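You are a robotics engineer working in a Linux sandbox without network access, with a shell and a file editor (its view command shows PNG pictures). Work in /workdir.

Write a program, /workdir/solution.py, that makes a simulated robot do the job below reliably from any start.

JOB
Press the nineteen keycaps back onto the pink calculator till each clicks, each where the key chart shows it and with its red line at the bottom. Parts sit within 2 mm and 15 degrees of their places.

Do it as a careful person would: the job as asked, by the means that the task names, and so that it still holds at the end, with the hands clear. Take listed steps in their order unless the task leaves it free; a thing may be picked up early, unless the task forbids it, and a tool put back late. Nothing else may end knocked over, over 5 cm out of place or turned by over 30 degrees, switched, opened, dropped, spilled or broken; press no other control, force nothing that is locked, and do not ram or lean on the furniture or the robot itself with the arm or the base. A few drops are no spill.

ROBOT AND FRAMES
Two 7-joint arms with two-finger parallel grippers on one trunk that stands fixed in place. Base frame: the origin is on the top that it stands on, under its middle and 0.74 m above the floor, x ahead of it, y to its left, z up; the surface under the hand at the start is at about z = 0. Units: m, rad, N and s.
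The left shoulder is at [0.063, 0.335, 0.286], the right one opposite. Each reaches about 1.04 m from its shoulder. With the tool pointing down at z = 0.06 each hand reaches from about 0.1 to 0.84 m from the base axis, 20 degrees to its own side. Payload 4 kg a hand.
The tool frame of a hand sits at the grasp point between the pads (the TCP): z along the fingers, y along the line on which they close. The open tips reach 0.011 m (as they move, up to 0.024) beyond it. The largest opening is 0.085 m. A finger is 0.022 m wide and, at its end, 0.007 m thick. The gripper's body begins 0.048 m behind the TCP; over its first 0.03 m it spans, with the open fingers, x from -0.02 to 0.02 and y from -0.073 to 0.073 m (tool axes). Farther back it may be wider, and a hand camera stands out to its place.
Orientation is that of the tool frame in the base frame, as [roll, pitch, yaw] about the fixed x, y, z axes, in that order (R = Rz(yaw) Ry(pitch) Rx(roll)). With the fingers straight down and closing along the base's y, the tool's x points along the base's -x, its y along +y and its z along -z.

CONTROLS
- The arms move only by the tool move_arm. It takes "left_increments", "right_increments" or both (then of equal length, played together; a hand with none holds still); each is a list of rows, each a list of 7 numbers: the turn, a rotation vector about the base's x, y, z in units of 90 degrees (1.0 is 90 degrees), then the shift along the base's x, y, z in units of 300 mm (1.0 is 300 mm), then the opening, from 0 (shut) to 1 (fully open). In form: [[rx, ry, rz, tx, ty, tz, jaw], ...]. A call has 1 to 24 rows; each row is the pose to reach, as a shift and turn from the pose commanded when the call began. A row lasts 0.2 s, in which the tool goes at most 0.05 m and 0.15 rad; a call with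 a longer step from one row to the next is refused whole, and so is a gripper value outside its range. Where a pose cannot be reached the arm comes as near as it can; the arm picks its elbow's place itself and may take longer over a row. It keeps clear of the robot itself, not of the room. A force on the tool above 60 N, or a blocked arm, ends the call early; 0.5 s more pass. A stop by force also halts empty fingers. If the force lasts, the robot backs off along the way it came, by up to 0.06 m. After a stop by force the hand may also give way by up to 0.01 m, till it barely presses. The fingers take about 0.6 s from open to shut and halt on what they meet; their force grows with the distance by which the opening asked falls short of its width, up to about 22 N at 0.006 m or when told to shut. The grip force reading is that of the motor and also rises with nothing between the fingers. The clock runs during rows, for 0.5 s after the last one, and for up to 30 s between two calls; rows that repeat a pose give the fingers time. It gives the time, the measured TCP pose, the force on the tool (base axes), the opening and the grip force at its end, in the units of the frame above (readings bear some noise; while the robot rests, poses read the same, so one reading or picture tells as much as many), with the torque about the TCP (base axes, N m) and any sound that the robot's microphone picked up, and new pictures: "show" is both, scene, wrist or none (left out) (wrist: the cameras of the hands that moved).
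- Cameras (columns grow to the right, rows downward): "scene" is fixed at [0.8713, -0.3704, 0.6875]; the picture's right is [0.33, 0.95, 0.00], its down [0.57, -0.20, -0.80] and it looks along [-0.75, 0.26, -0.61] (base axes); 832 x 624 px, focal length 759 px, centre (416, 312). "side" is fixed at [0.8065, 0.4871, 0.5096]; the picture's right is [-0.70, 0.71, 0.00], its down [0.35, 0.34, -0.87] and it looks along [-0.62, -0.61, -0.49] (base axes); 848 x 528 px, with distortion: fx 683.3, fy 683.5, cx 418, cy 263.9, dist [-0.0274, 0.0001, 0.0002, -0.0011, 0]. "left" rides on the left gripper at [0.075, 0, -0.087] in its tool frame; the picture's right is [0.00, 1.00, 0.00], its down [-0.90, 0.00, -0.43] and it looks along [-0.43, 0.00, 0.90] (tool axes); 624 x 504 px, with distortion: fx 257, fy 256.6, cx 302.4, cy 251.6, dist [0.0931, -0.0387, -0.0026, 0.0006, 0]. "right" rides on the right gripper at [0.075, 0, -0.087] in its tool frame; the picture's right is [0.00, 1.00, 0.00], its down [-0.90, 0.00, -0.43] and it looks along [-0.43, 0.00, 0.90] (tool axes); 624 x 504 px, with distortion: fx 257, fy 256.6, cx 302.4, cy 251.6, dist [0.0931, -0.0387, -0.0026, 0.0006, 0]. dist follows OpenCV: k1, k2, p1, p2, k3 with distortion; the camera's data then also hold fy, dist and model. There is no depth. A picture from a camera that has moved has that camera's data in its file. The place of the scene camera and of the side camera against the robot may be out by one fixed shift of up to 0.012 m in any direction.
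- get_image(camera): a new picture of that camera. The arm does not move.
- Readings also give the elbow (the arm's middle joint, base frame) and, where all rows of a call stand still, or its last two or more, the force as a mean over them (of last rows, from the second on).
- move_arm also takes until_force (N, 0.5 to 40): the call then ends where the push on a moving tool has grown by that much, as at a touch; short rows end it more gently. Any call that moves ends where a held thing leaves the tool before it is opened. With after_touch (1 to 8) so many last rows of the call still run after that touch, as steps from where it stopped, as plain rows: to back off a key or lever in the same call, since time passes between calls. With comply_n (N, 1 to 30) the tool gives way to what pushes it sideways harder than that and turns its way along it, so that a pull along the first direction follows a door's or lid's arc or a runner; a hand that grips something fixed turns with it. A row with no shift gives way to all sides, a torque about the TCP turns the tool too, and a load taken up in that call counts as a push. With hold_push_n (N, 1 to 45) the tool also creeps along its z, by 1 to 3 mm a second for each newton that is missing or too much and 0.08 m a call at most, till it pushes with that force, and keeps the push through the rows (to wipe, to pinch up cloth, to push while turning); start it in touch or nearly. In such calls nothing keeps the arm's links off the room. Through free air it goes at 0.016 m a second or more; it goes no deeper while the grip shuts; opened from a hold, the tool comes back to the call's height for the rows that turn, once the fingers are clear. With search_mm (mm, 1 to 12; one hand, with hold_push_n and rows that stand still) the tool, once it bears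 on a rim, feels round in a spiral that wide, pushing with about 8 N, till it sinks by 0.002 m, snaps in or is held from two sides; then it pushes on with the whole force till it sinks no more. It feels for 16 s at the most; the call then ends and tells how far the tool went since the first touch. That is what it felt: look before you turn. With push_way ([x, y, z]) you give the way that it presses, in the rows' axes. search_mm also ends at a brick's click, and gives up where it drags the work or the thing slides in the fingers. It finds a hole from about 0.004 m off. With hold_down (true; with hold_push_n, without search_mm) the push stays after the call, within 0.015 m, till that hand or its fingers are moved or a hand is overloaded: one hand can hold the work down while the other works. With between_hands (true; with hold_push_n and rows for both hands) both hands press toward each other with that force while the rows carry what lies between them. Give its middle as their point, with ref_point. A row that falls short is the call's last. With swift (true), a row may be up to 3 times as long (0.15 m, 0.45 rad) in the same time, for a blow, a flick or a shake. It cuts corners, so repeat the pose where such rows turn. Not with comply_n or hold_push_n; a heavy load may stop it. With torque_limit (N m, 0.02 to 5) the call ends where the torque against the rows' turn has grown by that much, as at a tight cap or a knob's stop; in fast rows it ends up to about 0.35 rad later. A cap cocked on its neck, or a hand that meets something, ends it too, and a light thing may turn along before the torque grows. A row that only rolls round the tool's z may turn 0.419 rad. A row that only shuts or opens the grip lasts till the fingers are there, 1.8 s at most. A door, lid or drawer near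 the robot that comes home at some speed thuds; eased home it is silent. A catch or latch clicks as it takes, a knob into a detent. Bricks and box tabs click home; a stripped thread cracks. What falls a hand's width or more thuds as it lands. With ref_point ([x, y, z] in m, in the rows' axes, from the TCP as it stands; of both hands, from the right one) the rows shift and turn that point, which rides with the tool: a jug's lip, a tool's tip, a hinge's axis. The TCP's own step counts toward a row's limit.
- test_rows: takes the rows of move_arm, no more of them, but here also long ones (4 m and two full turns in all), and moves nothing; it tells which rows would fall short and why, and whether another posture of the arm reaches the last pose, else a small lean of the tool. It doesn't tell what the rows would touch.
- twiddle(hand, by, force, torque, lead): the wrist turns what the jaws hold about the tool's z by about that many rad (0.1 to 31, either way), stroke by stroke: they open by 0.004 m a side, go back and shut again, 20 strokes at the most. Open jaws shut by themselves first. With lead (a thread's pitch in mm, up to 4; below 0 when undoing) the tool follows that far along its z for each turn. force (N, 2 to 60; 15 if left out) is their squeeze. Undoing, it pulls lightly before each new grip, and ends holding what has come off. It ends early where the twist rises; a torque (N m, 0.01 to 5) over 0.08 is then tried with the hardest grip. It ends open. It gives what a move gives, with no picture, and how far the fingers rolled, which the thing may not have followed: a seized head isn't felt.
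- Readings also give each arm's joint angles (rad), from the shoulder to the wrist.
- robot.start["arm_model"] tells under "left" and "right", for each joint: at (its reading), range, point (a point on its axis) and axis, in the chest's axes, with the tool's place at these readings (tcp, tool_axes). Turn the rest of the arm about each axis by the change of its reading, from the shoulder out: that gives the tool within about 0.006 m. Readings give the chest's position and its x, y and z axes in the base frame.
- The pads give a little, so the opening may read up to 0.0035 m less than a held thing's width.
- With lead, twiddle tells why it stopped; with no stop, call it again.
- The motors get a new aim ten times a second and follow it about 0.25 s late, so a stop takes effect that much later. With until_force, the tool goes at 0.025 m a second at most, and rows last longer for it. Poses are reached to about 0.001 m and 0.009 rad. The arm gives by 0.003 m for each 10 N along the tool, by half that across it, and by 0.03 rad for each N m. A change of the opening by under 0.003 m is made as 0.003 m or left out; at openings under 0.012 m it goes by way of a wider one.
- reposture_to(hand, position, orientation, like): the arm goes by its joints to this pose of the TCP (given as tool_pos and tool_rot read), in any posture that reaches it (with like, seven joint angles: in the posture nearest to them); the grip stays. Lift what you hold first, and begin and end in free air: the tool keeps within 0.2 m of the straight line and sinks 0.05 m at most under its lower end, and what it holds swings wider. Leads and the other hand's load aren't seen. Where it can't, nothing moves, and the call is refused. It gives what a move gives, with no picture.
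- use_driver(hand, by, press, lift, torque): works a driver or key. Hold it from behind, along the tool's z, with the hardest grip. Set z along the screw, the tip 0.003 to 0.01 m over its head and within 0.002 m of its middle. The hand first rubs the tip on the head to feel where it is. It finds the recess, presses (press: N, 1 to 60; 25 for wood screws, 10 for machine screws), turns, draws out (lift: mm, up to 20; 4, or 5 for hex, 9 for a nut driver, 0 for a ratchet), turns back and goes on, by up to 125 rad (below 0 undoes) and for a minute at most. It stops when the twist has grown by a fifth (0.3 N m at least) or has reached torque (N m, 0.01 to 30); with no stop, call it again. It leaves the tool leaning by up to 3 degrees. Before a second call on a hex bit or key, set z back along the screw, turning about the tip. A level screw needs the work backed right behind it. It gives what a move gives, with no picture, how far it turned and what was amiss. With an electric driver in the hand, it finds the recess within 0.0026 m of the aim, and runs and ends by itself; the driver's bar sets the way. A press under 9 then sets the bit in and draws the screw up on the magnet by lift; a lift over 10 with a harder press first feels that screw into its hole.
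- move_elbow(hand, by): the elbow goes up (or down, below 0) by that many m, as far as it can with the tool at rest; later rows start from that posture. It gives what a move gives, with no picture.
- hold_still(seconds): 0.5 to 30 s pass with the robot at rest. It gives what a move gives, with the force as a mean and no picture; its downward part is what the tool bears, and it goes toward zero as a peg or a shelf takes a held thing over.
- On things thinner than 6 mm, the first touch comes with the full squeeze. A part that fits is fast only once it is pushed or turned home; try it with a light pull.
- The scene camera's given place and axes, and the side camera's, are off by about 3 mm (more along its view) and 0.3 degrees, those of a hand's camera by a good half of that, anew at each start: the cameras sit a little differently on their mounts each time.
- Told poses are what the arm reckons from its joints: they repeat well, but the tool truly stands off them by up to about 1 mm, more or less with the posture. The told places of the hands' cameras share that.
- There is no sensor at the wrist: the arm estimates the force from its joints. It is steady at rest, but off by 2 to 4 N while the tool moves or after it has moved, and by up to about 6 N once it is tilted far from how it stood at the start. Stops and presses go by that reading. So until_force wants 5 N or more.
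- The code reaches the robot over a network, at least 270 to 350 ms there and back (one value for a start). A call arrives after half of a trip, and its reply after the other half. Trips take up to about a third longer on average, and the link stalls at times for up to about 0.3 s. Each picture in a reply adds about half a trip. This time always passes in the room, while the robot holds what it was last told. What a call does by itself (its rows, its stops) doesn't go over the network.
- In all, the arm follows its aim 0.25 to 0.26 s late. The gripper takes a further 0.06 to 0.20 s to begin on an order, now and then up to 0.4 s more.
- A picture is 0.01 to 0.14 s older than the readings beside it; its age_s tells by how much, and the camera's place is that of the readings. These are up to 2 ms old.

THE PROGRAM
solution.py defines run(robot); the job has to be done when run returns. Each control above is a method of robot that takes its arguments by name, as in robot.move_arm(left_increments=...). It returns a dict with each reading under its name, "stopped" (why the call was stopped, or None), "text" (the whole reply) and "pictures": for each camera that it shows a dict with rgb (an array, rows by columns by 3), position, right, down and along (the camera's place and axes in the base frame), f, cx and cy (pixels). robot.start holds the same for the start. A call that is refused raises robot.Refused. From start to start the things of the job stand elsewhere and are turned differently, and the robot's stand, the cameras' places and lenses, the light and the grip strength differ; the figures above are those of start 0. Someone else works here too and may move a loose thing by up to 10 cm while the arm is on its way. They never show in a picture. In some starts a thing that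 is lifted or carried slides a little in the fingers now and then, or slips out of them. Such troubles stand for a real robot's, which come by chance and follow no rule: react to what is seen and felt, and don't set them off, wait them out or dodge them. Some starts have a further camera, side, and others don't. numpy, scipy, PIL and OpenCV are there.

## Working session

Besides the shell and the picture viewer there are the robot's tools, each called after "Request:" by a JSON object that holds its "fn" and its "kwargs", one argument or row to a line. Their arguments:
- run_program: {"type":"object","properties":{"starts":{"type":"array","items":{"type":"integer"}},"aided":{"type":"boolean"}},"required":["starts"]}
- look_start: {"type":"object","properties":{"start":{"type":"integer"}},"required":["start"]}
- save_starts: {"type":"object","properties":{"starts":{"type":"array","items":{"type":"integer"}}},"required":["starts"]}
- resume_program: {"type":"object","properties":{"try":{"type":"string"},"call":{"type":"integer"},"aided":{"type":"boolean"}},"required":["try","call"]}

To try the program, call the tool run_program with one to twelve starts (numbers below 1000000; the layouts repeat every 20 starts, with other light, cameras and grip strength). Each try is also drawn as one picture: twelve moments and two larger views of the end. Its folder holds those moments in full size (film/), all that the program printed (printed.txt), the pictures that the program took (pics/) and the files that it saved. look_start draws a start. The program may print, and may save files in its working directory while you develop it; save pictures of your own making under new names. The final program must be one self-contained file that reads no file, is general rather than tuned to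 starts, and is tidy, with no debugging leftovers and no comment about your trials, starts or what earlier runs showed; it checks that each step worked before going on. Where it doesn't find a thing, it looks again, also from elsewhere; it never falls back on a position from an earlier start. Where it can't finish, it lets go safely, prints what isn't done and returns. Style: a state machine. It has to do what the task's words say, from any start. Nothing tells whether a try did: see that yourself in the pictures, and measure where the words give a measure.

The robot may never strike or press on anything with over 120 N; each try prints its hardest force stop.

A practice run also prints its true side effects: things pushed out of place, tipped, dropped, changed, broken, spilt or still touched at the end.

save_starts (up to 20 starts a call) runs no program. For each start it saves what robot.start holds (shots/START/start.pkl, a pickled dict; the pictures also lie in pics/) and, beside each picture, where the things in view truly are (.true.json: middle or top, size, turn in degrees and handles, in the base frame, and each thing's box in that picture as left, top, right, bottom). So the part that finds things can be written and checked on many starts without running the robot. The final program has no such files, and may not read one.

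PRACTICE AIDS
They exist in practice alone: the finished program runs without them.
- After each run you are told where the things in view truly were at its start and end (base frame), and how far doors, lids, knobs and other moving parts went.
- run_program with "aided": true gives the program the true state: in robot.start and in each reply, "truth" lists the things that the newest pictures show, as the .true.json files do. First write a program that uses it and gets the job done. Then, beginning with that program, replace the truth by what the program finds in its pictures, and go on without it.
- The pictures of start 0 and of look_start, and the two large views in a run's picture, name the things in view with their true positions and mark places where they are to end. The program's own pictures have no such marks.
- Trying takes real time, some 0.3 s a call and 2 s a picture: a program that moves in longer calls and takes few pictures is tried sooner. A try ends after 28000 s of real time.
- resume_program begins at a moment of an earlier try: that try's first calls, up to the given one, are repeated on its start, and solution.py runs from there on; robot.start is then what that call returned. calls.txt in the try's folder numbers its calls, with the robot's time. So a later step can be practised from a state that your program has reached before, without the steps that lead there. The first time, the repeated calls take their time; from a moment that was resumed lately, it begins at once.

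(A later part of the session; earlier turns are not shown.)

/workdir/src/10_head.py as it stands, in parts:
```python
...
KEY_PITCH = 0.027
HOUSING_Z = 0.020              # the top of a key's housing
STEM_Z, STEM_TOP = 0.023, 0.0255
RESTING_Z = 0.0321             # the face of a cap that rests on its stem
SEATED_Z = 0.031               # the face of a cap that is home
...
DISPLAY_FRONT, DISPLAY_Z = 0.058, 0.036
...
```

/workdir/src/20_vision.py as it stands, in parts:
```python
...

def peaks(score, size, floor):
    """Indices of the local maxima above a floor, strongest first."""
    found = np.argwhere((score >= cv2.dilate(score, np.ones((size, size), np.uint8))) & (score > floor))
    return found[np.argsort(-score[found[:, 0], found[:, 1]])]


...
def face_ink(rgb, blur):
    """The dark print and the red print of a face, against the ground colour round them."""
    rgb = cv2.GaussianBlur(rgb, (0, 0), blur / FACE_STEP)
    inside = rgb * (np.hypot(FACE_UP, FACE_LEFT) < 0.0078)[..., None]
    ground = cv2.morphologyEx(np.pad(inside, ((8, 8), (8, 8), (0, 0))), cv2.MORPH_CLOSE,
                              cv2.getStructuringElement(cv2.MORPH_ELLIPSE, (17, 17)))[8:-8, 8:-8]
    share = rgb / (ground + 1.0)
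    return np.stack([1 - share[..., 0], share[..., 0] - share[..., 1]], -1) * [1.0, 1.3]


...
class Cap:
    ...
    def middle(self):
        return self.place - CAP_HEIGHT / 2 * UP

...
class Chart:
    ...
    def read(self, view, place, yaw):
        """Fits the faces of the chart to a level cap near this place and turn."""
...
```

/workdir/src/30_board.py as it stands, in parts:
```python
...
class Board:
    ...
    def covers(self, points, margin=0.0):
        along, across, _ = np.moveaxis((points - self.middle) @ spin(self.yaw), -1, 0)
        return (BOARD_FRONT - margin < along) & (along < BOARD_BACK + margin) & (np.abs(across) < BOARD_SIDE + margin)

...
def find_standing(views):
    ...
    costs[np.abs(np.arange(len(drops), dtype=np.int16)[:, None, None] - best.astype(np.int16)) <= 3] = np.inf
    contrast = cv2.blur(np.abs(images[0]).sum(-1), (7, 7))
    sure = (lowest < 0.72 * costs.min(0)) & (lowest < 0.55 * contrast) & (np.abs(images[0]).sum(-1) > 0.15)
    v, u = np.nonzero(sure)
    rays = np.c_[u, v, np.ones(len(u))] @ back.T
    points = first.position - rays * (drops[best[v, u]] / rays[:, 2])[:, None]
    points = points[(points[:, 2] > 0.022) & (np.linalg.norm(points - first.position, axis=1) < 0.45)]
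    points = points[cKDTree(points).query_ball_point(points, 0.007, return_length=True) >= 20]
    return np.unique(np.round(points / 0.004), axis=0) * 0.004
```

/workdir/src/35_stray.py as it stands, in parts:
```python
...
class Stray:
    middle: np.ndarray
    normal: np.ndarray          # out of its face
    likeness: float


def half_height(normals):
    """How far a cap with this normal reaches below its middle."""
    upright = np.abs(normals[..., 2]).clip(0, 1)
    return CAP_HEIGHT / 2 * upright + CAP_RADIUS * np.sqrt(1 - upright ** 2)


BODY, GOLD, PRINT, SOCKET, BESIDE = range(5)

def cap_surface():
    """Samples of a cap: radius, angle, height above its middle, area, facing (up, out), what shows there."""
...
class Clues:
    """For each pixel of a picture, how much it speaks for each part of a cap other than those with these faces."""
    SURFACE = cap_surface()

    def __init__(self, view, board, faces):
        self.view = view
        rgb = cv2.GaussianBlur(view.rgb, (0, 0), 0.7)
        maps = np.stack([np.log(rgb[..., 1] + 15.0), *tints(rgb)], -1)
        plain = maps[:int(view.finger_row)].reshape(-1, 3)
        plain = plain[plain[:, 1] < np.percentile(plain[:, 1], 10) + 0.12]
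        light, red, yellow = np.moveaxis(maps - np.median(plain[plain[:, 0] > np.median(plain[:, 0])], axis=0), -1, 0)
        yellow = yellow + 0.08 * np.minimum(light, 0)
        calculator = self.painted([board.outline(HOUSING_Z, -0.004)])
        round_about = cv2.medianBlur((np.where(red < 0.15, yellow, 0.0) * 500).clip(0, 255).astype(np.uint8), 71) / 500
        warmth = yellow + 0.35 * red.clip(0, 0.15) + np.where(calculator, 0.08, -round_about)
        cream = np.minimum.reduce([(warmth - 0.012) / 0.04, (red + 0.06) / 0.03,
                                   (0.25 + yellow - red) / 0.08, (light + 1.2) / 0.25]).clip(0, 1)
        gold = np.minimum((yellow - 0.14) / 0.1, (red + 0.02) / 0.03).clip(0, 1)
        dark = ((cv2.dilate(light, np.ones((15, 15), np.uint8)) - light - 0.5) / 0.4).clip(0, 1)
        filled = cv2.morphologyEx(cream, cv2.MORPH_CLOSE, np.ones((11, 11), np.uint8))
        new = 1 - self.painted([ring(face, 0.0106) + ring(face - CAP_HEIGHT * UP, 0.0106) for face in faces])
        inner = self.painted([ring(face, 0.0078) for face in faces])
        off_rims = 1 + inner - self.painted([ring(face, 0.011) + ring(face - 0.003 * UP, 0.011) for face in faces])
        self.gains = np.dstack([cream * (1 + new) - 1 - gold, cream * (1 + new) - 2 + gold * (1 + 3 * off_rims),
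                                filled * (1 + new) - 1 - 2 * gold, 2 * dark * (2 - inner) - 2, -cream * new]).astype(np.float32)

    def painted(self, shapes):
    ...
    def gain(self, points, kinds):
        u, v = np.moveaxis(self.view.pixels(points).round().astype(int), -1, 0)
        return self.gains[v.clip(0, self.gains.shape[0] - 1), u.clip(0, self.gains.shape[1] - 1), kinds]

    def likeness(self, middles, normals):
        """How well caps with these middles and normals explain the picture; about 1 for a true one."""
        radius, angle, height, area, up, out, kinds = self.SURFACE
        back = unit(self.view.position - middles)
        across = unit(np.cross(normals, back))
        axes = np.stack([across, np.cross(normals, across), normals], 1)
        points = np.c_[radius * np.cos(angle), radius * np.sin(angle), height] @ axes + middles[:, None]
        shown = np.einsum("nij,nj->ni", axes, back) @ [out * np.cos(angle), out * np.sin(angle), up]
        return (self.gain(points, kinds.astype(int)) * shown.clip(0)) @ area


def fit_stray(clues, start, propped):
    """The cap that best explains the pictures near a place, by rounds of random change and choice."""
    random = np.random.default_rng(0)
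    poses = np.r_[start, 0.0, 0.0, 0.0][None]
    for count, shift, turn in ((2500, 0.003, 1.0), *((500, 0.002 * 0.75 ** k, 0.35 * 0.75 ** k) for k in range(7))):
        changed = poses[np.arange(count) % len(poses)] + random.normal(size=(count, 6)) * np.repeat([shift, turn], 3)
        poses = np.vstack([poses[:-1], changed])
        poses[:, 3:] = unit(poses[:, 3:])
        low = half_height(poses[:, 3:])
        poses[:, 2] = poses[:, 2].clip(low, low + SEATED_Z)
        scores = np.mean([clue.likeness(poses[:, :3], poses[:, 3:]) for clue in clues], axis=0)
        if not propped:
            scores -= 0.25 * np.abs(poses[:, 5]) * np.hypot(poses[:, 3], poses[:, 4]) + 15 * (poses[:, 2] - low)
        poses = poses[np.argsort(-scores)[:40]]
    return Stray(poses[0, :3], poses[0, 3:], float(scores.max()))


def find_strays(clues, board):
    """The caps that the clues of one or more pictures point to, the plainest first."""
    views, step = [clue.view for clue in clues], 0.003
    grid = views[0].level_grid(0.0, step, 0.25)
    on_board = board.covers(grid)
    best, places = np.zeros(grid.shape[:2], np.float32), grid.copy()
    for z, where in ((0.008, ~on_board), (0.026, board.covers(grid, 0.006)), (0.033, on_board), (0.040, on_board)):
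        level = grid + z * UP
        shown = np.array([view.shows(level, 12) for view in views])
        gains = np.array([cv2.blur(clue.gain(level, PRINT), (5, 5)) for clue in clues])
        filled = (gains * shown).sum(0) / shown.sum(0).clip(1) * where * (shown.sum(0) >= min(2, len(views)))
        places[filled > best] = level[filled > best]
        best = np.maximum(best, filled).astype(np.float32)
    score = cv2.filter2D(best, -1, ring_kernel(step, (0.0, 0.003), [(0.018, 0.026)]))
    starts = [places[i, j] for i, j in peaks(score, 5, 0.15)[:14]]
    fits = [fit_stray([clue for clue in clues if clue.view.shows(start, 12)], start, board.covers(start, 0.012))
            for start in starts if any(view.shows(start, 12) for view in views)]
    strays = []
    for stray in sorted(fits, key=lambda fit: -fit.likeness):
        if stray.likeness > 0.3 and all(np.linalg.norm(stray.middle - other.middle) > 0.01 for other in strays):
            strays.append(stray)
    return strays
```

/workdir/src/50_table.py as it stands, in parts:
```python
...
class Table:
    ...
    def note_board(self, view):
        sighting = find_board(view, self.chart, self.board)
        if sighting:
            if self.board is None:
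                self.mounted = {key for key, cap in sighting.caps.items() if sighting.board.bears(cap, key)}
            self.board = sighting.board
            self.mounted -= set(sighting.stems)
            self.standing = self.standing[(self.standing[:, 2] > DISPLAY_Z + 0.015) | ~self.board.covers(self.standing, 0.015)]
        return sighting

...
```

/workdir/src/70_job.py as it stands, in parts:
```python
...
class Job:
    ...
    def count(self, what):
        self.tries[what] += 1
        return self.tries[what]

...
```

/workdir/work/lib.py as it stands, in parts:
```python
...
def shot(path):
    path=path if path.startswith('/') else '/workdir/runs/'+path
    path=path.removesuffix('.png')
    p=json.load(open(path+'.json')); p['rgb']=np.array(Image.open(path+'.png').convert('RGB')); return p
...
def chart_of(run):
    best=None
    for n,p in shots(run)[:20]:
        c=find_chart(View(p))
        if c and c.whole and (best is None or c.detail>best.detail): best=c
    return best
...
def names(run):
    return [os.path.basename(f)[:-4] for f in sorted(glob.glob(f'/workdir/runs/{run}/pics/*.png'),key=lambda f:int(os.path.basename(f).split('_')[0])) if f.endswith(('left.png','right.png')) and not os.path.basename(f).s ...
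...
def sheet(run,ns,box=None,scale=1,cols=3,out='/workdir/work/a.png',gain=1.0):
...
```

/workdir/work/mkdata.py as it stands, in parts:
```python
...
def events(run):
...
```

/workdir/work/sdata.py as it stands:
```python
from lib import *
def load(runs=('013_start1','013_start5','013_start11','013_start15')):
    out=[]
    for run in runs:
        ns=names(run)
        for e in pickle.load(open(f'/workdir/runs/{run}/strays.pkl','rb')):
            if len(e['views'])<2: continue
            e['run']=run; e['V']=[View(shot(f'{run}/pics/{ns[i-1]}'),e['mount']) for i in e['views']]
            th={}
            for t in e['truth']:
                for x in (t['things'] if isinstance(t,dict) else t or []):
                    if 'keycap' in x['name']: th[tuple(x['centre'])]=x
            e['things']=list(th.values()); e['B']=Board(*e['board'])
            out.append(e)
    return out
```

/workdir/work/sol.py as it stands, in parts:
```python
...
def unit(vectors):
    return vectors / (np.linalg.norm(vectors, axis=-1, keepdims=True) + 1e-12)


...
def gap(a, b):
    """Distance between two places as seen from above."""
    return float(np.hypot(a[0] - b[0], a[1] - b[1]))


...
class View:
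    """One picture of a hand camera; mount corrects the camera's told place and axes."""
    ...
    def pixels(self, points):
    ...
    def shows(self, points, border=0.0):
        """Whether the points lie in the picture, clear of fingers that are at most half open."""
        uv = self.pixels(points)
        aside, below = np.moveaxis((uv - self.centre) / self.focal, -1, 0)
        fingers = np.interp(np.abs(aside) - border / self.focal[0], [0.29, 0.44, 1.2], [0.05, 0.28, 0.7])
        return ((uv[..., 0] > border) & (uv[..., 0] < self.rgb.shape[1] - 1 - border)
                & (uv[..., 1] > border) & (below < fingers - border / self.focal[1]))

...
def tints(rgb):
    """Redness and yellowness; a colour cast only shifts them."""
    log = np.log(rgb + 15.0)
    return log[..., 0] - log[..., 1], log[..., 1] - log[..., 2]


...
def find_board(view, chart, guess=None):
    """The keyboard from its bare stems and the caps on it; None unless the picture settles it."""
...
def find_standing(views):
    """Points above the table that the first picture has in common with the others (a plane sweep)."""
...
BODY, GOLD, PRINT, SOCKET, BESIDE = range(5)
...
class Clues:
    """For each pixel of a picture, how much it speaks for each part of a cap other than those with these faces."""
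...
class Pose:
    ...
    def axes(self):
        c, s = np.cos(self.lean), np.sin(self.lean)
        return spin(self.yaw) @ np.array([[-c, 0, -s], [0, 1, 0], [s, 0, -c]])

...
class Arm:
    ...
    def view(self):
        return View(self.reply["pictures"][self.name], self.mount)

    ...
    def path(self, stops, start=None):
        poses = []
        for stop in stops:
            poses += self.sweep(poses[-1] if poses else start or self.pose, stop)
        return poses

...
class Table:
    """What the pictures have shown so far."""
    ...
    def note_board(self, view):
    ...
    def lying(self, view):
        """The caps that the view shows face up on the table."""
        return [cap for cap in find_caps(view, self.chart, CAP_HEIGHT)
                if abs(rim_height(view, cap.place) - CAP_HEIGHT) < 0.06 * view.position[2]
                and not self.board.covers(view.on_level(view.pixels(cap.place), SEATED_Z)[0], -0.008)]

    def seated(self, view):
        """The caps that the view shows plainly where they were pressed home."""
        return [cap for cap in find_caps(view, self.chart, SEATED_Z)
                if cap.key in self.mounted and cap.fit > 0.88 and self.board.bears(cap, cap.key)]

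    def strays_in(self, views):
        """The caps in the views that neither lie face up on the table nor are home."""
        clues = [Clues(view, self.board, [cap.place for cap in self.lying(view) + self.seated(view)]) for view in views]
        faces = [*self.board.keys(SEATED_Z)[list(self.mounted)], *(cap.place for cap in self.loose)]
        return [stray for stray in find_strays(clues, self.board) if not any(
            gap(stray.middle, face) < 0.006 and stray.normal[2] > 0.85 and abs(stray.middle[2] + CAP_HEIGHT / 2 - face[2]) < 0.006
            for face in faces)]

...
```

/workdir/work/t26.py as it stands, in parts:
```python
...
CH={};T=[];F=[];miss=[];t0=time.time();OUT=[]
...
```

View /workdir/work/a.png

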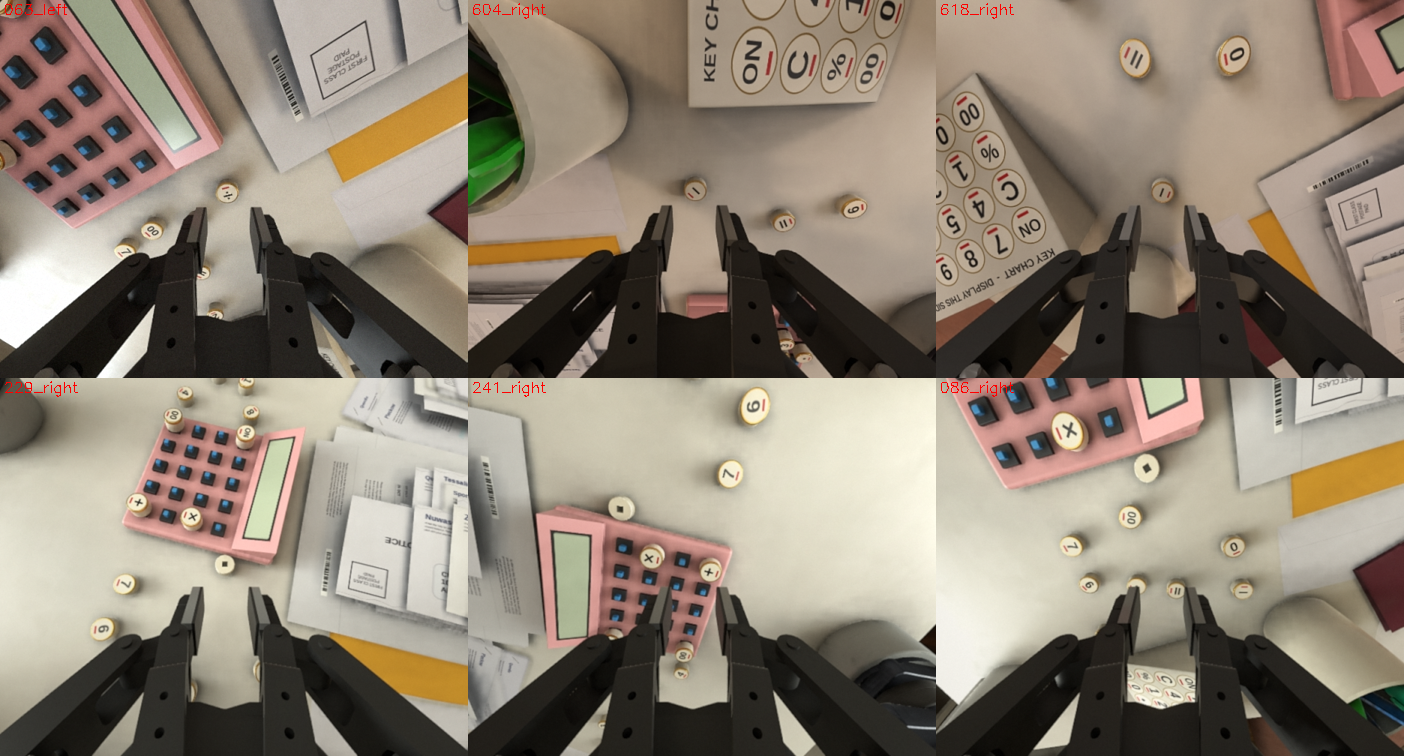

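```bash
cd /workdir/work && python3 - <<'E'
import re
for run in ('014_start11','014_start15','014_start5'):
    calls=[l.split() for l in open(f'/workdir/runs/{run}/calls.txt')]
    T=[float(c[1]) for c in calls]
    L=[l.split() for l in open(f'/workdir/runs/{run}/debug.txt')]
    out=[]
    for a,b in zip(L,L[1:]):
        if a[2]=='pick' and float(a[0])<1100:
            ts=[t for t in T if float(a[0])-0.01<=t<=float(b[0])+0.01]
            out.append((b[2][:2],*[round(y-x,1) for x,y in zip(ts,ts[1:])][1:3]))
    print(run,out)
E
python3 - <<'E'
import sys; sys.path.insert(0,'/workdir/work')
from lib import *
sheet('014_start11',[20,21,22,162,163,164],cols=3,scale=0.75)
E
```

```text
014_start11 [('ca', 2.6, 1.6), ('ch', 2.7, 1.5), ('ca', 2.7, 1.6), ('ca', 2.7, 1.6), ('ca', 2.7, 1.5), ('ca', 2.6, 1.6), ('ca', 2.7, 1.5), ('ca', 2.7, 1.6), ('ca', 2.7, 1.6), ('ca', 2.6, 1.6), ('ca', 2.6, 1.6), ('ca', 2.7, 1.6), ('ca', 2.7, 1.5), ('ca', 2.6, 1.2), ('ca', 2.7, 1.6), ('ca', 2.6, 1.6), ('ca', 2.6, 1.7), ('ca', 2.7, 1.6), ('ca', 2.7, 1.5), ('ca', 2.7, 1.6), ('ca', 2.7, 1.5), ('ca', 2.6, 1.6), ('ch', 2.5, 1.5), ('ch', 2.5, 1.5), ('ca', 2.6, 1.5)]
014_start15 [('ca', 2.6, 1.5), ('ca', 2.6, 1.6), ('ca', 2.6, 1.5), ('ca', 2.6, 1.0), ('ca', 2.6, 1.5), ('ca', 2.6, 1.5), ('ca', 2.6, 1.5), ('ca', 2.6, 1.5), ('ca', 2.6, 1.5), ('ca', 2.6, 1.5), ('ca', 2.6, 1.5), ('ca', 2.6, 1.5), ('ca', 2.5, 1.5), ('ca', 2.3, 2.3), ('ca', 2.4, 1.7), ('ca', 2.4, 1.5), ('ca', 2.4, 1.5), ('ca', 2.7, 1.5), ('ca', 2.7, 1.5), ('ca', 2.8, 1.5), ('ca', 2.7, 1.5), ('ca', 2.6, 1.5), ('se', 2.8, 1.5), ('ca', 2.6, 1.5), ('se', 2.6, 1.4), ('ca', 2.6, 1.5), ('ca', 2.6, 1.5), ('ca', 2.4, 1.5), ('ca', 2.4, 1.5), ('ca', 2.4, 1.2), ('ca', 2.5, 1.5), ('se', 2.7, 1.5), ('se', 2.6, 1.5), ('se', 2.6, 1.5), ('se', 2.7, 1.5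), ('se', 2.6, 1.1)]
014_start5 [('ca', 2.6, 1.5), ('ca', 2.6, 1.7), ('ca', 2.6, 1.6), ('ca', 2.7, 1.6), ('ca', 2.6, 1.6), ('ca', 2.6, 1.5), ('ca', 2.6, 1.5), ('ca', 2.7, 1.6), ('ca', 2.7, 1.6), ('ca', 2.6, 1.6), ('ca', 2.7, 1.6), ('ca', 2.7, 1.5), ('ca', 2.6, 1.7), ('ca', 2.7, 1.5), ('ca', 2.6, 1.6), ('ca', 2.7, 1.5), ('ca', 2.5, 1.5), ('ca', 2.5, 1.5), ('ca', 2.5, 1.4), ('ca', 2.5, 1.2), ('se', 2.7, 1.2), ('ca', 2.5, 1.6), ('ca', 2.4, 1.1), ('ca', 2.5, 1.5), ('ca', 2.5, 1.5), ('ca', 2.5, 1.6), ('ca', 2.5, 1.6)]
```

View /workdir/work/a.png

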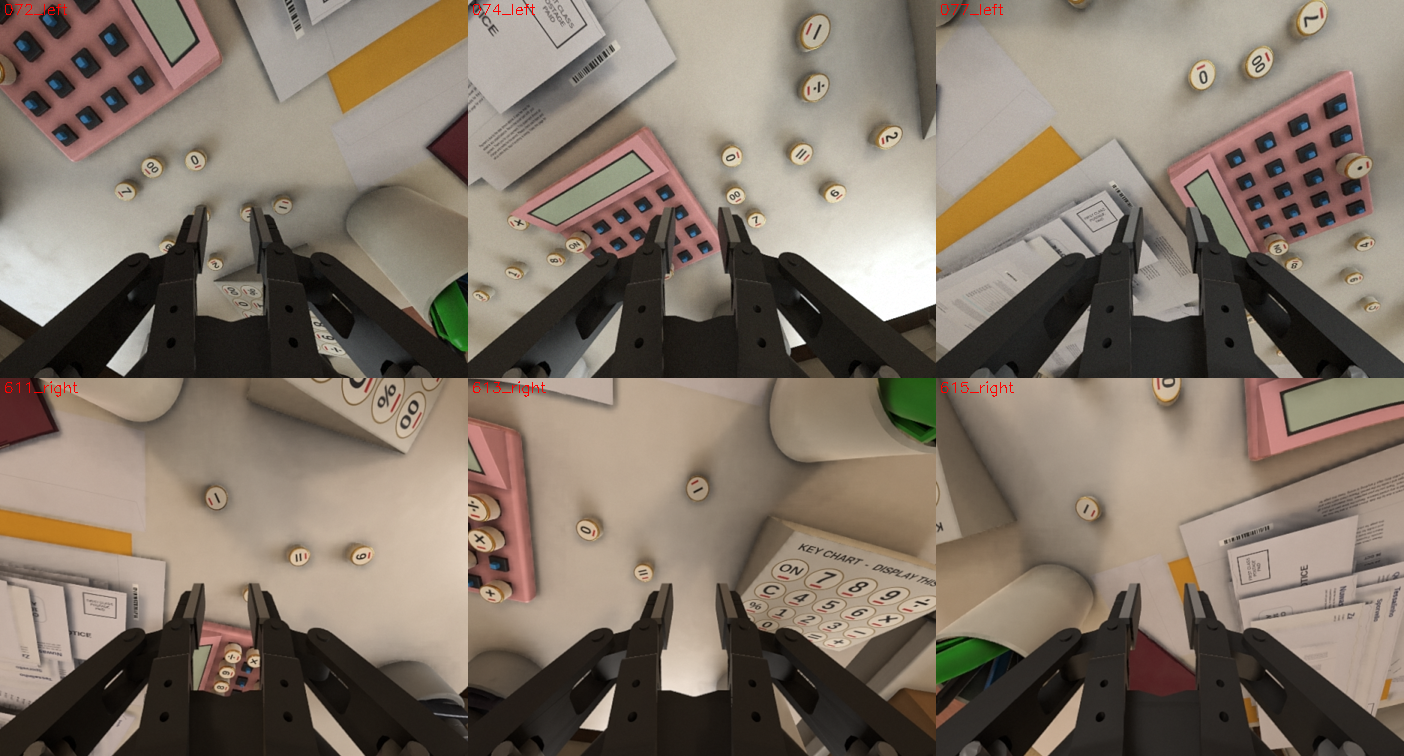

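```bash
cd /workdir/work && cat > t34.py <<'E'
from mkdata import *
import sdata
def maps(v):
    rgb = cv2.GaussianBlur(v.rgb, (0, 0), 0.7)
    light=np.log(rgb[...,1]+15); red,yellow=tints(rgb)
    k=lambda n:cv2.getStructuringElement(cv2.MORPH_ELLIPSE,(n,n))
    ridge=cv2.dilate(cv2.morphologyEx(yellow,cv2.MORPH_TOPHAT,k(11))*(red>-0.05),np.ones((3,3),'u1'))
    hole=cv2.dilate(cv2.morphologyEx(light,cv2.MORPH_BLACKHAT,k(17)),np.ones((3,3),'u1'))
    return ridge,hole
def ev(v,m,n):
    radius, angle, height, area, up, out, kinds = Clues.SURFACE
    back=unit(v.position-m); across=unit(np.cross(n,back)); axes=np.stack([across,np.cross(n,across),n])
    P=np.c_[radius*np.cos(angle),radius*np.sin(angle),height]@axes+m
    shown=((axes@back)@[out*np.cos(angle),out*np.sin(angle),up]).clip(0)*area
    u,w=v.pixels(P).round().astype(int).T; u=u.clip(0,623); w=w.clip(0,503)
    r,h=maps(v); g=kinds==GOLD; s=kinds==SOCKET
    return (r[w,u]*shown)[g].sum(),shown[g].sum(),(h[w,u]*shown)[s].sum(),shown[s].sum()
TRUE=set(list(range(15))+[16,17,19,21,22,28,30,57])
items=[]
for run in ('014_start5','014_start6','014_start11','014_start15'):
    ns=names(run); seen=[]
    for e in events(run):
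        for m,n,s in e['found']:
            m=np.array(m)/1e3
            if any(gap(m,q)<0.025 for q in seen): continue
            seen.append(m)
            V=[v for v in (View(shot(f'{run}/pics/{ns[i-1]}'),e['mount']) for i in e['views']) if v.shows(m,5)]
            if V: items.append((s,run,e,m,unit(np.array(n)),np.mean([ev(v,m,unit(np.array(n))) for v in V],0)))
items.sort(key=lambda x:-x[0])
pickle.dump([(i in TRUE,*x[:5]) for i,x in enumerate(items)],open('cands.pkl','wb'))
for lab in (True,False):
    print(lab)
    for i,x in enumerate(items):
        if (i in TRUE)==lab:
            a,b,c,d=x[5]
            if lab or a/(b+.03)>0.03 or c/(d+.02)>0.1: print(i,x[0],round(x[4][2],2),'gold %.3f (%.2f) sock %.2f (%.3f)'%(a/(b+.03),b,c/(d+.02),d))
E
python3 t34.py
```

```text
True
0 1.4 0.9 gold 0.222 (0.22) sock 0.00 (0.000)
1 1.25 0.87 gold 0.233 (0.22) sock 0.00 (0.000)
2 1.18 0.95 gold 0.197 (0.21) sock 0.00 (0.000)
3 1.15 0.79 gold 0.194 (0.22) sock 0.00 (0.000)
4 1.09 0.79 gold 0.143 (0.22) sock 0.00 (0.000)
5 0.95 0.06 gold 0.233 (0.12) sock 0.01 (0.004)
6 0.88 -0.03 gold 0.227 (0.12) sock 0.05 (0.004)
7 0.88 -0.81 gold 0.067 (0.07) sock 0.61 (0.044)
8 0.86 -0.94 gold 0.017 (0.03) sock 0.85 (0.055)
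9 0.83 -0.99 gold 0.009 (0.02) sock 0.86 (0.057)
10 0.82 -1.0 gold 0.008 (0.02) sock 0.89 (0.057)
11 0.81 0.03 gold 0.199 (0.13) sock 0.02 (0.001)
12 0.8 -0.94 gold 0.030 (0.04) sock 0.93 (0.053)
13 0.78 0.02 gold 0.218 (0.13) sock 0.00 (0.000)
14 0.76 0.03 gold 0.211 (0.12) sock 0.03 (0.002)
16 0.74 0.01 gold 0.244 (0.12) sock 0.02 (0.002)
17 0.74 0.08 gold 0.135 (0.12) sock 0.02 (0.002)
19 0.71 -0.99 gold 0.003 (0.01) sock 0.88 (0.057)
21 0.64 -0.03 gold 0.250 (0.11) sock 0.17 (0.012)
22 0.63 -0.06 gold 0.232 (0.20) sock 0.00 (0.000)
28 0.54 0.04 gold 0.269 (0.11) sock 0.06 (0.003)
30 0.53 0.07 gold 0.155 (0.11) sock 0.26 (0.010)
57 0.47 -0.02 gold 0.150 (0.13) sock 0.00 (0.000)
False
18 0.71 0.02 gold 0.044 (0.11) sock 0.00 (0.004)
25 0.59 -0.69 gold 0.046 (0.12) sock 0.00 (0.002)
35 0.51 -0.0 gold 0.058 (0.11) sock 0.01 (0.019)
66 0.47 0.07 gold 0.032 (0.11) sock 0.02 (0.005)
68 0.47 -0.23 gold 0.019 (0.11) sock 0.12 (0.014)
86 0.45 -0.01 gold 0.264 (0.12) sock 0.00 (0.003)
```

```bash
cd /workdir/work && cat > t35.py <<'E'
from lib import *
from scipy.sparse.csgraph import connected_components
out={}
for run in sorted(os.listdir('/workdir/runs')):
    if run<'009': continue
    ns=names(run); P=[]
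    for k in range(3):
        V=[View(shot(f'{run}/pics/{n}')) for n in ns[3*k:3*k+3]]
        P.append(find_standing(V))
    out[run]=P; P=np.vstack(P); t=cKDTree(P)
    n,l=connected_components(t.sparse_distance_matrix(t,0.015))
    print(run,[(int((l==i).sum()),(P[l==i].mean(0)*1e3).round().astype(int).tolist()) for i in range(n) if P[l==i][:,2].max()>0.045 and (l==i).sum()<150])
pickle.dump(out,open('standing.pkl','wb'))
E
python3 t35.py | cut -c1-260
```

```text
009_start0 [(53, [401, -323, 39]), (130, [368, 541, 43]), (6, [400, 530, 60])]
010_start1 [(4, [292, -378, 100]), (25, [385, -247, 52]), (5, [320, 29, 118]), (65, [346, -264, 47]), (26, [332, 585, 56])]
010_start2 [(13, [383, -251, 49]), (50, [329, 581, 61])]
010_start3 [(13, [319, -2, 123]), (10, [318, 46, 114]), (43, [344, -260, 43]), (30, [326, 583, 64])]
010_start4 [(42, [348, -265, 42]), (23, [329, 582, 64])]
011_start0 [(55, [401, -322, 39]), (136, [368, 539, 44])]
011_start2 [(60, [323, 586, 58])]Traceback (most recent call last):
  File "/workdir/work/t35.py", line 9, in <module>
    P.append(find_standing(V))
             ~~~~~~~~~~~~~^^^
  File "/workdir/work/sol.py", line 538, in find_standing
    first = views[0]
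            ~~~~~^^^
IndexError: list index out of range
```

```bash
cd /workdir && rm -rf src_v2 && cp -r src src_v2 && python3 - <<'E'
import re
def sub(f,a,b,n=1):
    s=open(f).read(); assert s.count(a)>=1,(f,a); assert n!=1 or s.count(a)==1,(f,a,s.count(a)); open(f,'w').write(s.replace(a,b))
H,V,B,S,A,T,P,J=['src/'+x for x in '10_head.py 20_vision.py 30_board.py 35_stray.py 40_arms.py 50_table.py 60_plan.py 70_job.py'.split()]
sub(H,"""HOUSING_Z = 0.020              # the top of a key's housing
STEM_Z, STEM_TOP = 0.023, 0.0255
""","""DECK_Z = 0.014                 # the calculator's top between its keys
HOUSING_Z = 0.020              # the top of a key's housing
STEM_Z = 0.023                 # the middle of a stem
""")
sub(B,"""    return np.unique(np.round(points / 0.004), axis=0) * 0.004
""","""    points = np.unique(np.round(points / 0.004), axis=0) * 0.004
    floating = (points[:, 2] > 0.07) & (cKDTree(points).query_ball_point(points, 0.03, return_length=True) < 25)
    return points[~floating]
""")
sub(T,"""            self.standing = self.standing[(self.standing[:, 2] > DISPLAY_Z + 0.015) | ~self.board.covers(self.standing, 0.015)]
""","""            margin = np.where(self.standing[:, 2] < DISPLAY_Z + 0.015, 0.015, -0.005)
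            self.standing = self.standing[~self.board.covers(self.standing, margin)]
""")
# strays
sub(S,"""        self.gains = np.dstack([cream * (1 + new) - 1 - gold, cream * (1 + new) - 2 + gold * (1 + 3 * off_rims),
                                filled * (1 + new) - 1 - 2 * gold, 2 * dark * (2 - inner) - 2, -cream * new]).astype(np.float32)
""","""        ridge = cv2.morphologyEx(yellow, cv2.MORPH_TOPHAT, disc(11)) * (red > -0.05) * off_rims.clip(0, 1)
        hole = cv2.morphologyEx(light, cv2.MORPH_BLACKHAT, disc(17)) * (1 - inner)
        self.gains = np.dstack([cream * (1 + new) - 1 - gold, cream * (1 + new) - 2 + gold * (1 + 3 * off_rims),
                                filled * (1 + new) - 1 - 2 * gold, 2 * dark * (2 - inner) - 2, -cream * new,
                                cv2.dilate(ridge, None), cv2.dilate(hole, None)]).astype(np.float32)
""")
sub(S,"BODY, GOLD, PRINT, SOCKET, BESIDE = range(5)","BODY, GOLD, PRINT, SOCKET, BESIDE, RIDGE, HOLE = range(7)")
sub(S,'''    def likeness(self, middles, normals):
        """How well caps with these middles and normals explain the picture; about 1 for a true one."""
        radius, angle, height, area, up, out, kinds = self.SURFACE
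''','''    def sample(self, middles, normals):
        """The points on caps with these middles and normals, and how much of each the camera sees."""
        radius, angle, height, area, up, out, _ = self.SURFACE
''')
sub(S,'''        return (self.gain(points, kinds.astype(int)) * shown.clip(0)) @ area
''','''        return points, shown.clip(0) * area

    def likeness(self, middles, normals):
        """How well such caps explain the picture; about 1 for a true one."""
        points, weights = self.sample(middles, normals)
        return (self.gain(points, self.KINDS) * weights).sum(1)

    def marks(self, middle, normal):
        """How plainly the cap's thin gold rim and its dark socket show; above 1 on a true one."""
        points, weights = self.sample(middle[None], normal[None])
        return [(self.gain(points, sign) * weights)[0, self.KINDS == kind].sum() / (weights[0, self.KINDS == kind].sum() + 0.025) / least
                for kind, sign, least in ((GOLD, RIDGE, 0.09), (SOCKET, HOLE, 0.33))]
''')
sub(S,"    SURFACE = cap_surface()\n","    SURFACE = cap_surface()\n    KINDS = SURFACE[-1].astype(int)\n")
sub(S,"def fit_stray(clues, start, propped):","def fit_stray(clues, start, board):")
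sub(S,"""        low = half_height(poses[:, 3:])
        poses[:, 2] = poses[:, 2].clip(low, low + SEATED_Z)
""","""        low = half_height(poses[:, 3:])
        poses[:, 2] = poses[:, 2].clip(low + DECK_Z * board.covers(poses[:, :3], -0.004), low + DISPLAY_Z)
""")
sub(S,"        if not propped:\n","        if not board.covers(start, 0.012):\n")
sub(S,"""    return Stray(poses[0, :3], poses[0, 3:], float(scores.max()))
""","""    middle, normal = poses[0, :3], poses[0, 3:]
    return Stray(middle, normal, float(scores.max()), np.mean([clue.marks(middle, normal) for clue in clues], axis=0).max())
""")
sub(S,"    likeness: float\n","    likeness: float\n    marks: float\n")
sub(S," * where * (shown.sum(0) >= min(2, len(views)))"," * where")
sub(S,"start, board.covers(start, 0.012))","start, board)")
sub(S,"if stray.likeness > 0.3 and all(","if stray.likeness > 0.3 and stray.marks > 1 and all(")
sub(V,"""def peaks(score""","""def disc(size):
    return cv2.getStructuringElement(cv2.MORPH_ELLIPSE, (size, size))


def peaks(score""")
sub(V,"""cv2.MORPH_CLOSE,
                              cv2.getStructuringElement(cv2.MORPH_ELLIPSE, (17, 17)))[8:-8, 8:-8]""","""cv2.MORPH_CLOSE, disc(17))[8:-8, 8:-8]""")
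E
cat work/t26.py
```

```text
from sdata import *
D=load(); nv=int(sys.argv[1]); sel=[int(a) for a in sys.argv[2:]] or range(len(D))
CH={};T=[];F=[];miss=[];t0=time.time();OUT=[]
for n in sel:
    e=D[n]; V=e['V'][:nv]
    flat=[np.array(x['centre']) for x in e['things'] if x['tilt']==0 and x['centre'][2]<0.028]
    known=flat+[k for k in e['B'].keys(0.0255)[list(e['mounted'])]]+[at_height(p,0.0055) for p in e['loose']]
    un=[x for x in e['things'] if x['tilt']!=0 or x['centre'][2]>0.028]
    known=[k for k in known if all(np.linalg.norm(k-x['centre'])>0.006 for x in un)]
    if e['run'] not in CH: CH[e['run']]=chart_of(e['run'])
    tb=Table.__new__(Table); tb.chart=CH[e['run']]; tb.board=e['B']; tb.loose=[Cap(p,0,None,0) for p in e['loose']]
    tb.mounted=e['mounted']|{k for k in range(20) if any(gap(f,e['B'].keys(0)[k])<0.003 and f[2]>0.02 for f in flat)}
    S=tb.strays_in(V); hit=set()
    for s in S:
        d=[np.linalg.norm(s.middle-x['centre']) for x in un]
        if d and min(d)<0.012:
            x=un[int(np.argmin(d))]; hit.add(id(x)); T.append((n,round(s.likeness,2),round(float(min(d))*1e3,1),round(np.degrees(np.arccos(s.normal[2]))-x['tilt']),x['tilt']))
        else: F.append((n,round(s.likeness,2),*(s.middle*1e3).round().astype(int).tolist()))
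        OUT.append((n,s))
    for x in un:
        c=np.array(x['centre'])
        if id(x) not in hit and sum(v.shows(c,15) for v in V)>=min(2,nv) and V[0].shows(c,15) and gap(c,V[0].position)<0.2: miss.append((n,round(c[2]*1e3),x['tilt']))
A=np.array(T); print('true',len(T),'like pct',np.percentile(A[:,1],[0,10,50]),'err',np.percentile(A[:,2],[50,90,100]),'tilt',np.percentile(abs(A[:,3]),[50,90,100]),'t',round((time.time()-t0)/len(sel),1))
print('bad',[t for t in T if t[2]>4.5 or abs(t[3])>15]); print('false',len(F)); print('miss',miss)
pickle.dump(OUT,open('out.pkl','wb'))
```

```bash
cd /workdir/work && sed -i "s/print('false',len(F))/print('false',F)/; s/round(s.likeness,2),\*(s.middle/round(s.likeness,2),round(float(s.marks),1),*(s.middle/" t26.py && (python3 t26.py 3 > o3.txt & python3 t26.py 1 > o1.txt; wait; cut -c1-700 o3.txt o1.txt)
```

```text
true 81 like pct [0.5  0.62 0.9 ] err [ 1.4  3.6 11.9] tilt [ 3. 10. 80.] t 2.7
bad [(5, 0.93, 10.0, 50, 40), (8, 0.9, 3.8, 16, 151), (20, 0.62, 4.8, -1, 147), (31, 0.97, 8.3, 7, 26), (31, 0.82, 11.9, 80, 0)]
false [(2, 0.94, 2.5, 270, 59, 31), (3, 0.9, 3.3, 270, 59, 32), (3, 0.82, 2.8, 231, 175, 10), (3, 0.75, 2.1, 136, 78, 25), (4, 0.99, 3.7, 272, 59, 29), (4, 0.86, 3.0, 198, 99, 9), (4, 0.73, 2.7, 231, 174, 10), (5, 1.13, 3.0, 191, 102, 9), (5, 1.02, 2.8, 196, 68, 36), (5, 0.93, 2.8, 272, 66, 26), (6, 0.93, 4.2, 271, 58, 31), (6, 0.73, 2.7, 193, 99, 7), (7, 1.19, 3.3, 174, 87, 36), (7, 0.9, 3.3, 270, 58, 31), (7, 0.69, 2.0, 312, 382, 10), (8, 1.01, 4.1, 272, 60, 26), (10, 0.89, 3.9, 232, -120, 40), (11, 0.95, 2.1, 225, -154, 23), (12, 0.71, 2.2, 225, -155, 23), (13, 1.03, 1.8, 258, -105, 24), (13, 0.98, 2.4, 225, -155, 24), (14, 1.0, 2.2, 225, -154, 22), (14, 0.99, 1.8, 258, -103, 24), (15, 0.
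miss [(2, 27, 40), (3, 27, 40), (7, 27, 40), (17, 26, 37), (19, 26, 37), (25, 26, 37), (28, 26, 90), (29, 26, 90), (30, 26, 90), (32, 26, 90), (34, 26, 90)]
true 62 like pct [0.68  0.742 1.   ] err [ 1.95  3.78 10.  ] tilt [ 3.5 11.9 50. ] t 1.4
bad [(5, 0.93, 10.0, 50, 40), (12, 0.95, 7.3, -1, 31), (20, 0.74, 6.1, 0, 147), (21, 0.97, 8.2, 15, 22), (27, 0.74, 2.4, -18, 180), (29, 0.72, 5.3, 2, 90)]
false [(2, 1.0, 2.2, 269, 58, 26), (3, 0.97, 3.6, 272, 56, 25), (3, 0.81, 2.9, 231, 175, 10), (4, 0.99, 3.7, 272, 59, 29), (4, 0.86, 3.0, 198, 99, 9), (4, 0.73, 2.7, 231, 174, 10), (5, 1.13, 3.0, 191, 102, 9), (5, 1.02, 2.8, 196, 68, 36), (5, 0.93, 2.8, 272, 66, 26), (6, 0.93, 4.2, 271, 58, 31), (6, 0.73, 2.7, 193, 99, 7), (7, 0.91, 3.3, 271, 58, 30), (7, 0.69, 2.0, 312, 382, 10), (10, 0.89, 3.9, 232, -120, 40), (11, 1.04, 2.1, 225, -154, 25), (12, 0.78, 2.2, 225, -154, 23), (13, 1.08, 1.7, 258, -104, 25), (14, 1.04, 2.1, 225, -153, 23), (14, 0.99, 1.7, 258, -104, 27), (15, 0.67, 2.4, 225, -151, 28), (16, 1.06, 1.5, 258, -104, 25), (16, 0.89, 2.5, 225, -152, 28), (17, 1.16, 2.2, 171, 86, 32)
miss [(2, 27, 40), (3, 27, 40), (7, 27, 40), (10, 10, 90), (15, 10, 90), (17, 26, 37), (25, 26, 37), (25, 41, 90), (28, 26, 90), (29, 26, 90), (30, 26, 90), (32, 26, 90), (32, 28, 127), (34, 26, 90)]
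```

```bash
cd /workdir/work && cat t28.py; python3 t26.py 3 2 17 28 5 31 | cut -c1-500
```

```text
from sdata import *
D=load(); OUT=pickle.load(open('out.pkl','rb'))
def draw(im,v,s,M):
    a=unit(np.cross(s.normal,[0.3,0.5,0.1])); b=np.cross(s.normal,a)
    for h,col in ((0.0055,(0,0,255)),(-0.0055,(255,0,0))):
        for t in np.linspace(0,6.28,24):
            u=v.pixels(s.middle+h*s.normal+0.01*(np.cos(t)*a+np.sin(t)*b))*M[0,0]+M[:,2]; cv2.circle(im,tuple(u.round().astype(int)),1,col,-1)
ims=[]; seen=[]
pick=eval(sys.argv[1])
for n,s in OUT:
    e=D[n]; d=min([np.linalg.norm(s.middle-x['centre']) for x in e['things']])
    if not pick(n,s,d) or any(r==e['run'] and np.linalg.norm(s.middle-m)<0.004 for r,m in seen): continue
    seen.append((e['run'],s.middle))
    for v in [v for v in e['V'] if v.shows(s.middle,12)][:2]:
        u=v.pixels(s.middle); M=np.array([[2,0,65-2*u[0]],[0,2,65-2*u[1]]],float)
        im=cv2.warpAffine(v.rgb[...,::-1].astype('u1'),M,(130,130),flags=cv2.INTER_CUBIC); draw(im,v,s,M)
        cv2.putText(im,f'{n} {s.likeness:.2f} {d*1e3:.0f}',(2,12),0,0.45,(0,255,0),1); ims.append(im)
ims=ims[:84]
while len(ims)%12: ims.append(ims[0]*0)
cv2.imwrite('a.png',np.vstack([np.hstack(ims[i:i+12]) for i in range(0,len(ims),12)]))
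true 10 like pct [0.58  0.598 0.805] err [ 1.45 10.19 11.9 ] tilt [ 6.5 53.  80. ] t 4.0
bad [(5, 0.93, 10.0, 50, 40), (31, 0.97, 8.3, 7, 26), (31, 0.82, 11.9, 80, 0)]
false [(2, 0.94, 2.5, 270, 59, 31), (5, 1.13, 3.0, 191, 102, 9), (5, 1.02, 2.8, 196, 68, 36), (5, 0.93, 2.8, 272, 66, 26), (31, 1.07, 2.2, 237, -24, 21), (31, 0.94, 2.3, 294, -12, 38), (31, 0.79, 1.7, 254, 18, 42)]
miss [(2, 27, 40), (17, 26, 37), (28, 26, 90)]
```

```bash
cd /workdir/work && cat > t36.py <<'E'
from sdata import *
D=load(); OUT=pickle.load(open('out.pkl','rb'))
def draw(im,v,s,M):
    a=unit(np.cross(s.normal,[0.3,0.5,0.1])); b=np.cross(s.normal,a)
    for h,col in ((0.0055,(0,0,255)),(-0.0055,(255,0,0))):
        for t in np.linspace(0,6.28,24):
            u=v.pixels(s.middle+h*s.normal+0.01*(np.cos(t)*a+np.sin(t)*b))*M[0,0]+M[:,2]; cv2.circle(im,tuple(u.round().astype(int)),1,col,-1)
rows=[]
for n,c in ((2,[257,55,27]),(17,None),(28,None),(31,[254,18,42])):
    e=D[n]
    if c is None: c=[np.array(x['centre'])*1e3 for x in e['things'] if x['tilt'] in(37,90) and x['centre'][2]>0.02][0]
    c=np.array(c)/1e3; ims=[]
    for v in e['V']:
        u=v.pixels(c); M=np.array([[2,0,150-2*u[0]],[0,2,110-2*u[1]]],float)
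        im=cv2.warpAffine(v.rgb[...,::-1].astype('u1'),M,(300,220),flags=cv2.INTER_CUBIC)
        for k,s in OUT:
            if k==n: draw(im,v,s,M)
        cv2.putText(im,f'{n} {sorted(e["mounted"])}',(2,12),0,0.45,(0,255,0),1); ims.append(im)
    rows.append(np.hstack((ims*2)[:3]))
cv2.imwrite('a.png',np.vstack(rows))
E
python3 t36.py
```

```text
(no output)
```

View /workdir/work/a.png

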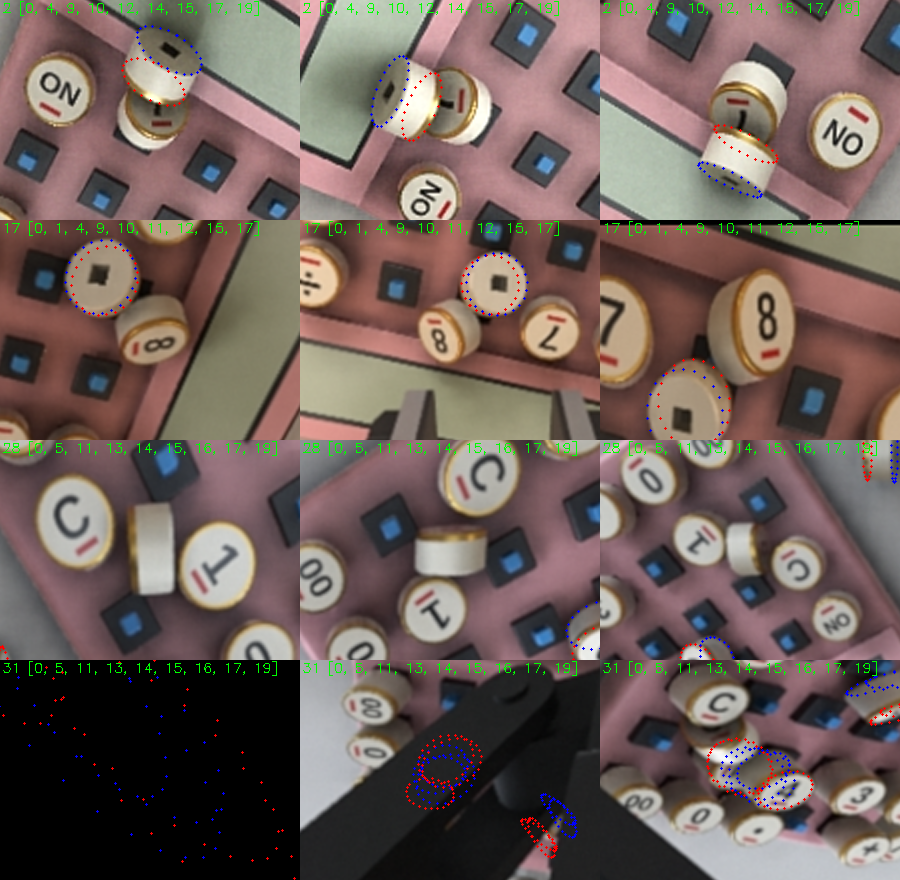

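```bash
cd /workdir/work && sed -i 's/ \* (red > -0.05) \* off_rims.clip(0, 1)/ * (red > -0.05)/' ../src/35_stray.py && python3 t26.py 3 | cut -c1-300 && cat > t37.py <<'E'
from mkdata import *
C=pickle.load(open('cands.pkl','rb')); CH={};res=[];ims=[]
part=int(sys.argv[1])
for k,(lab,s,run,e,m,n) in enumerate(C):
    if k%2!=part: continue
    ns=names(run)
    if run not in CH:
        ch=chart_of(run); B=None
        for nm in ns[9:16]:
            sg=find_board(View(shot(f'{run}/pics/{nm}')),ch)
            if sg: B=sg.board
        CH[run]=ch,B
    tb=Table.__new__(Table); tb.chart,tb.board=CH[run]; tb.loose=[]; tb.standing=np.zeros((0,3))
    L=[l.split() for l in open(f'/workdir/runs/{run}/debug.txt')]
    tb.mounted={0}|{int(w[w.index('key')+1]) for w in L if w[2]=='press' and w[4]=='True' and float(w[0])<e['t']}
    V=[View(shot(f'{run}/pics/{ns[i-1]}'),e['mount']) for i in e['views']]
    for v in V: tb.note_board(v)
    S=tb.strays_in(V); here=[x for x in S if gap(x.middle,m)<0.012]
    if lab and not here: print('MISS',k,run,m)
    if here and not lab: print('FALSE',k,run,m,round(here[0].likeness,2),round(here[0].marks,2))
    if lab and here: print('ok',k,round(here[0].likeness,2),round(here[0].marks,1),round(here[0].middle[2]*1e3),end='; ')
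E
(python3 t37.py 0 > o1.txt & python3 t37.py 1 > o3.txt; wait; cat o1.txt o3.txt)
```

```text
true 81 like pct [0.5  0.62 0.9 ] err [ 1.4  3.6 11.9] tilt [ 3. 10. 80.] t 2.4
bad [(5, 0.93, 10.0, 50, 40), (8, 0.9, 3.8, 16, 151), (20, 0.62, 4.8, -1, 147), (31, 0.97, 8.3, 7, 26), (31, 0.82, 11.9, 80, 0)]
false [(2, 0.94, 2.5, 270, 59, 31), (3, 0.9, 3.3, 270, 59, 32), (3, 0.82, 2.8, 231, 175, 10), (3, 0.75, 2.1, 136, 78, 25), (4, 0.99, 3.7, 272, 59, 29), (4, 0.86, 3.0, 198, 99, 9), (4, 0.73, 2.8, 231, 174, 10), (5, 1.13, 3.0, 191, 102, 9), (5, 1.02, 2.8, 196, 68, 36), (5, 0.93, 2.8, 272, 66, 26), (6,
miss [(2, 27, 40), (3, 27, 40), (7, 27, 40), (17, 26, 37), (19, 26, 37), (25, 26, 37), (28, 26, 90), (29, 26, 90), (30, 26, 90), (32, 26, 90), (34, 26, 90)]
ok 0 1.39 2.2 26; ok 2 1.18 2.2 26; ok 4 1.06 1.5 24; ok 6 0.89 2.3 10; ok 8 0.87 2.4 25; ok 10 0.82 2.7 6; MISS 12 014_start6 [ 0.249 -0.071  0.027]
ok 14 0.76 2.2 10; ok 16 0.73 2.6 10; MISS 22 014_start11 [0.177 0.022 0.023]
ok 28 0.54 2.7 10; ok 30 0.54 1.7 10; ok 1 1.25 2.4 24; ok 3 1.19 2.1 26; ok 5 0.95 2.4 26; ok 7 0.88 1.7 24; ok 9 0.83 2.4 7; ok 11 0.82 2.1 10; ok 13 0.78 2.3 10; ok 17 0.73 1.4 10; ok 19 0.71 2.5 7; ok 21 0.65 2.6 10; ok 57 0.48 1.7 10; 
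```

```bash
cd /workdir/work && cat > t38.py <<'E'
from sdata import *
import sol
D=load(); e=D[28]; V=e['V']
tb=Table.__new__(Table); tb.chart=chart_of(e['run']); tb.board=e['B']; tb.loose=[]; tb.mounted=e['mounted']
c=[np.array(x['centre']) for x in e['things'] if x['tilt']==90 and x['centre'][2]>0.02][0]; print(c)
f=sol.fit_stray
def g(cl,st,b):
    r=f(cl,st,b); print((st*1e3).round(),(r.middle*1e3).round(),r.normal.round(2),round(r.likeness,2),round(r.marks,2)); return r
sol.fit_stray=g
tb.strays_in(V)
cl=[Clues(v,tb.board,[cap.place for cap in tb.lying(v)+tb.seated(v)]) for v in V]
print('direct'); g(cl,c,tb.board)
ims=[]
for k in cl:
    u=k.view.pixels(c); M=np.array([[2,0,100-2*u[0]],[0,2,100-2*u[1]]],float)
    ims.append(np.hstack([cv2.warpAffine((k.gains[...,j]*50+128).clip(0,255).astype('u1'),M,(200,200)) for j in range(5)]))
cv2.imwrite('a.png',np.vstack(ims))
E
python3 t38.py
```

```text
[0.257 0.019 0.026]
[246.   8.  33.] [245.   6.  26.] [-0.12  0.03  0.99] 1.13 1.69
[354. 185.   8.] [352. 184.   7.] [ 0.09  0.12 -0.99] 0.58 1.84
[288. -31.  26.] [288. -30.  26.] [-0.28 -0.29  0.91] 0.97 1.34
[ 324. -130.    8.] [ 324. -125.   11.] [-0.11  0.62 -0.78] 0.05 1.54
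[255.  83.   8.] [253.  83.  10.] [-0.53 -0.84 -0.07] 0.78 2.39
[240. -76.  33.] [245. -75.  27.] [0.09 0.05 0.99] 0.38 1.85
direct
[257.  19.  26.] [257.  19.  26.] [ 0.46  0.88 -0.09] 0.88 2.78
```

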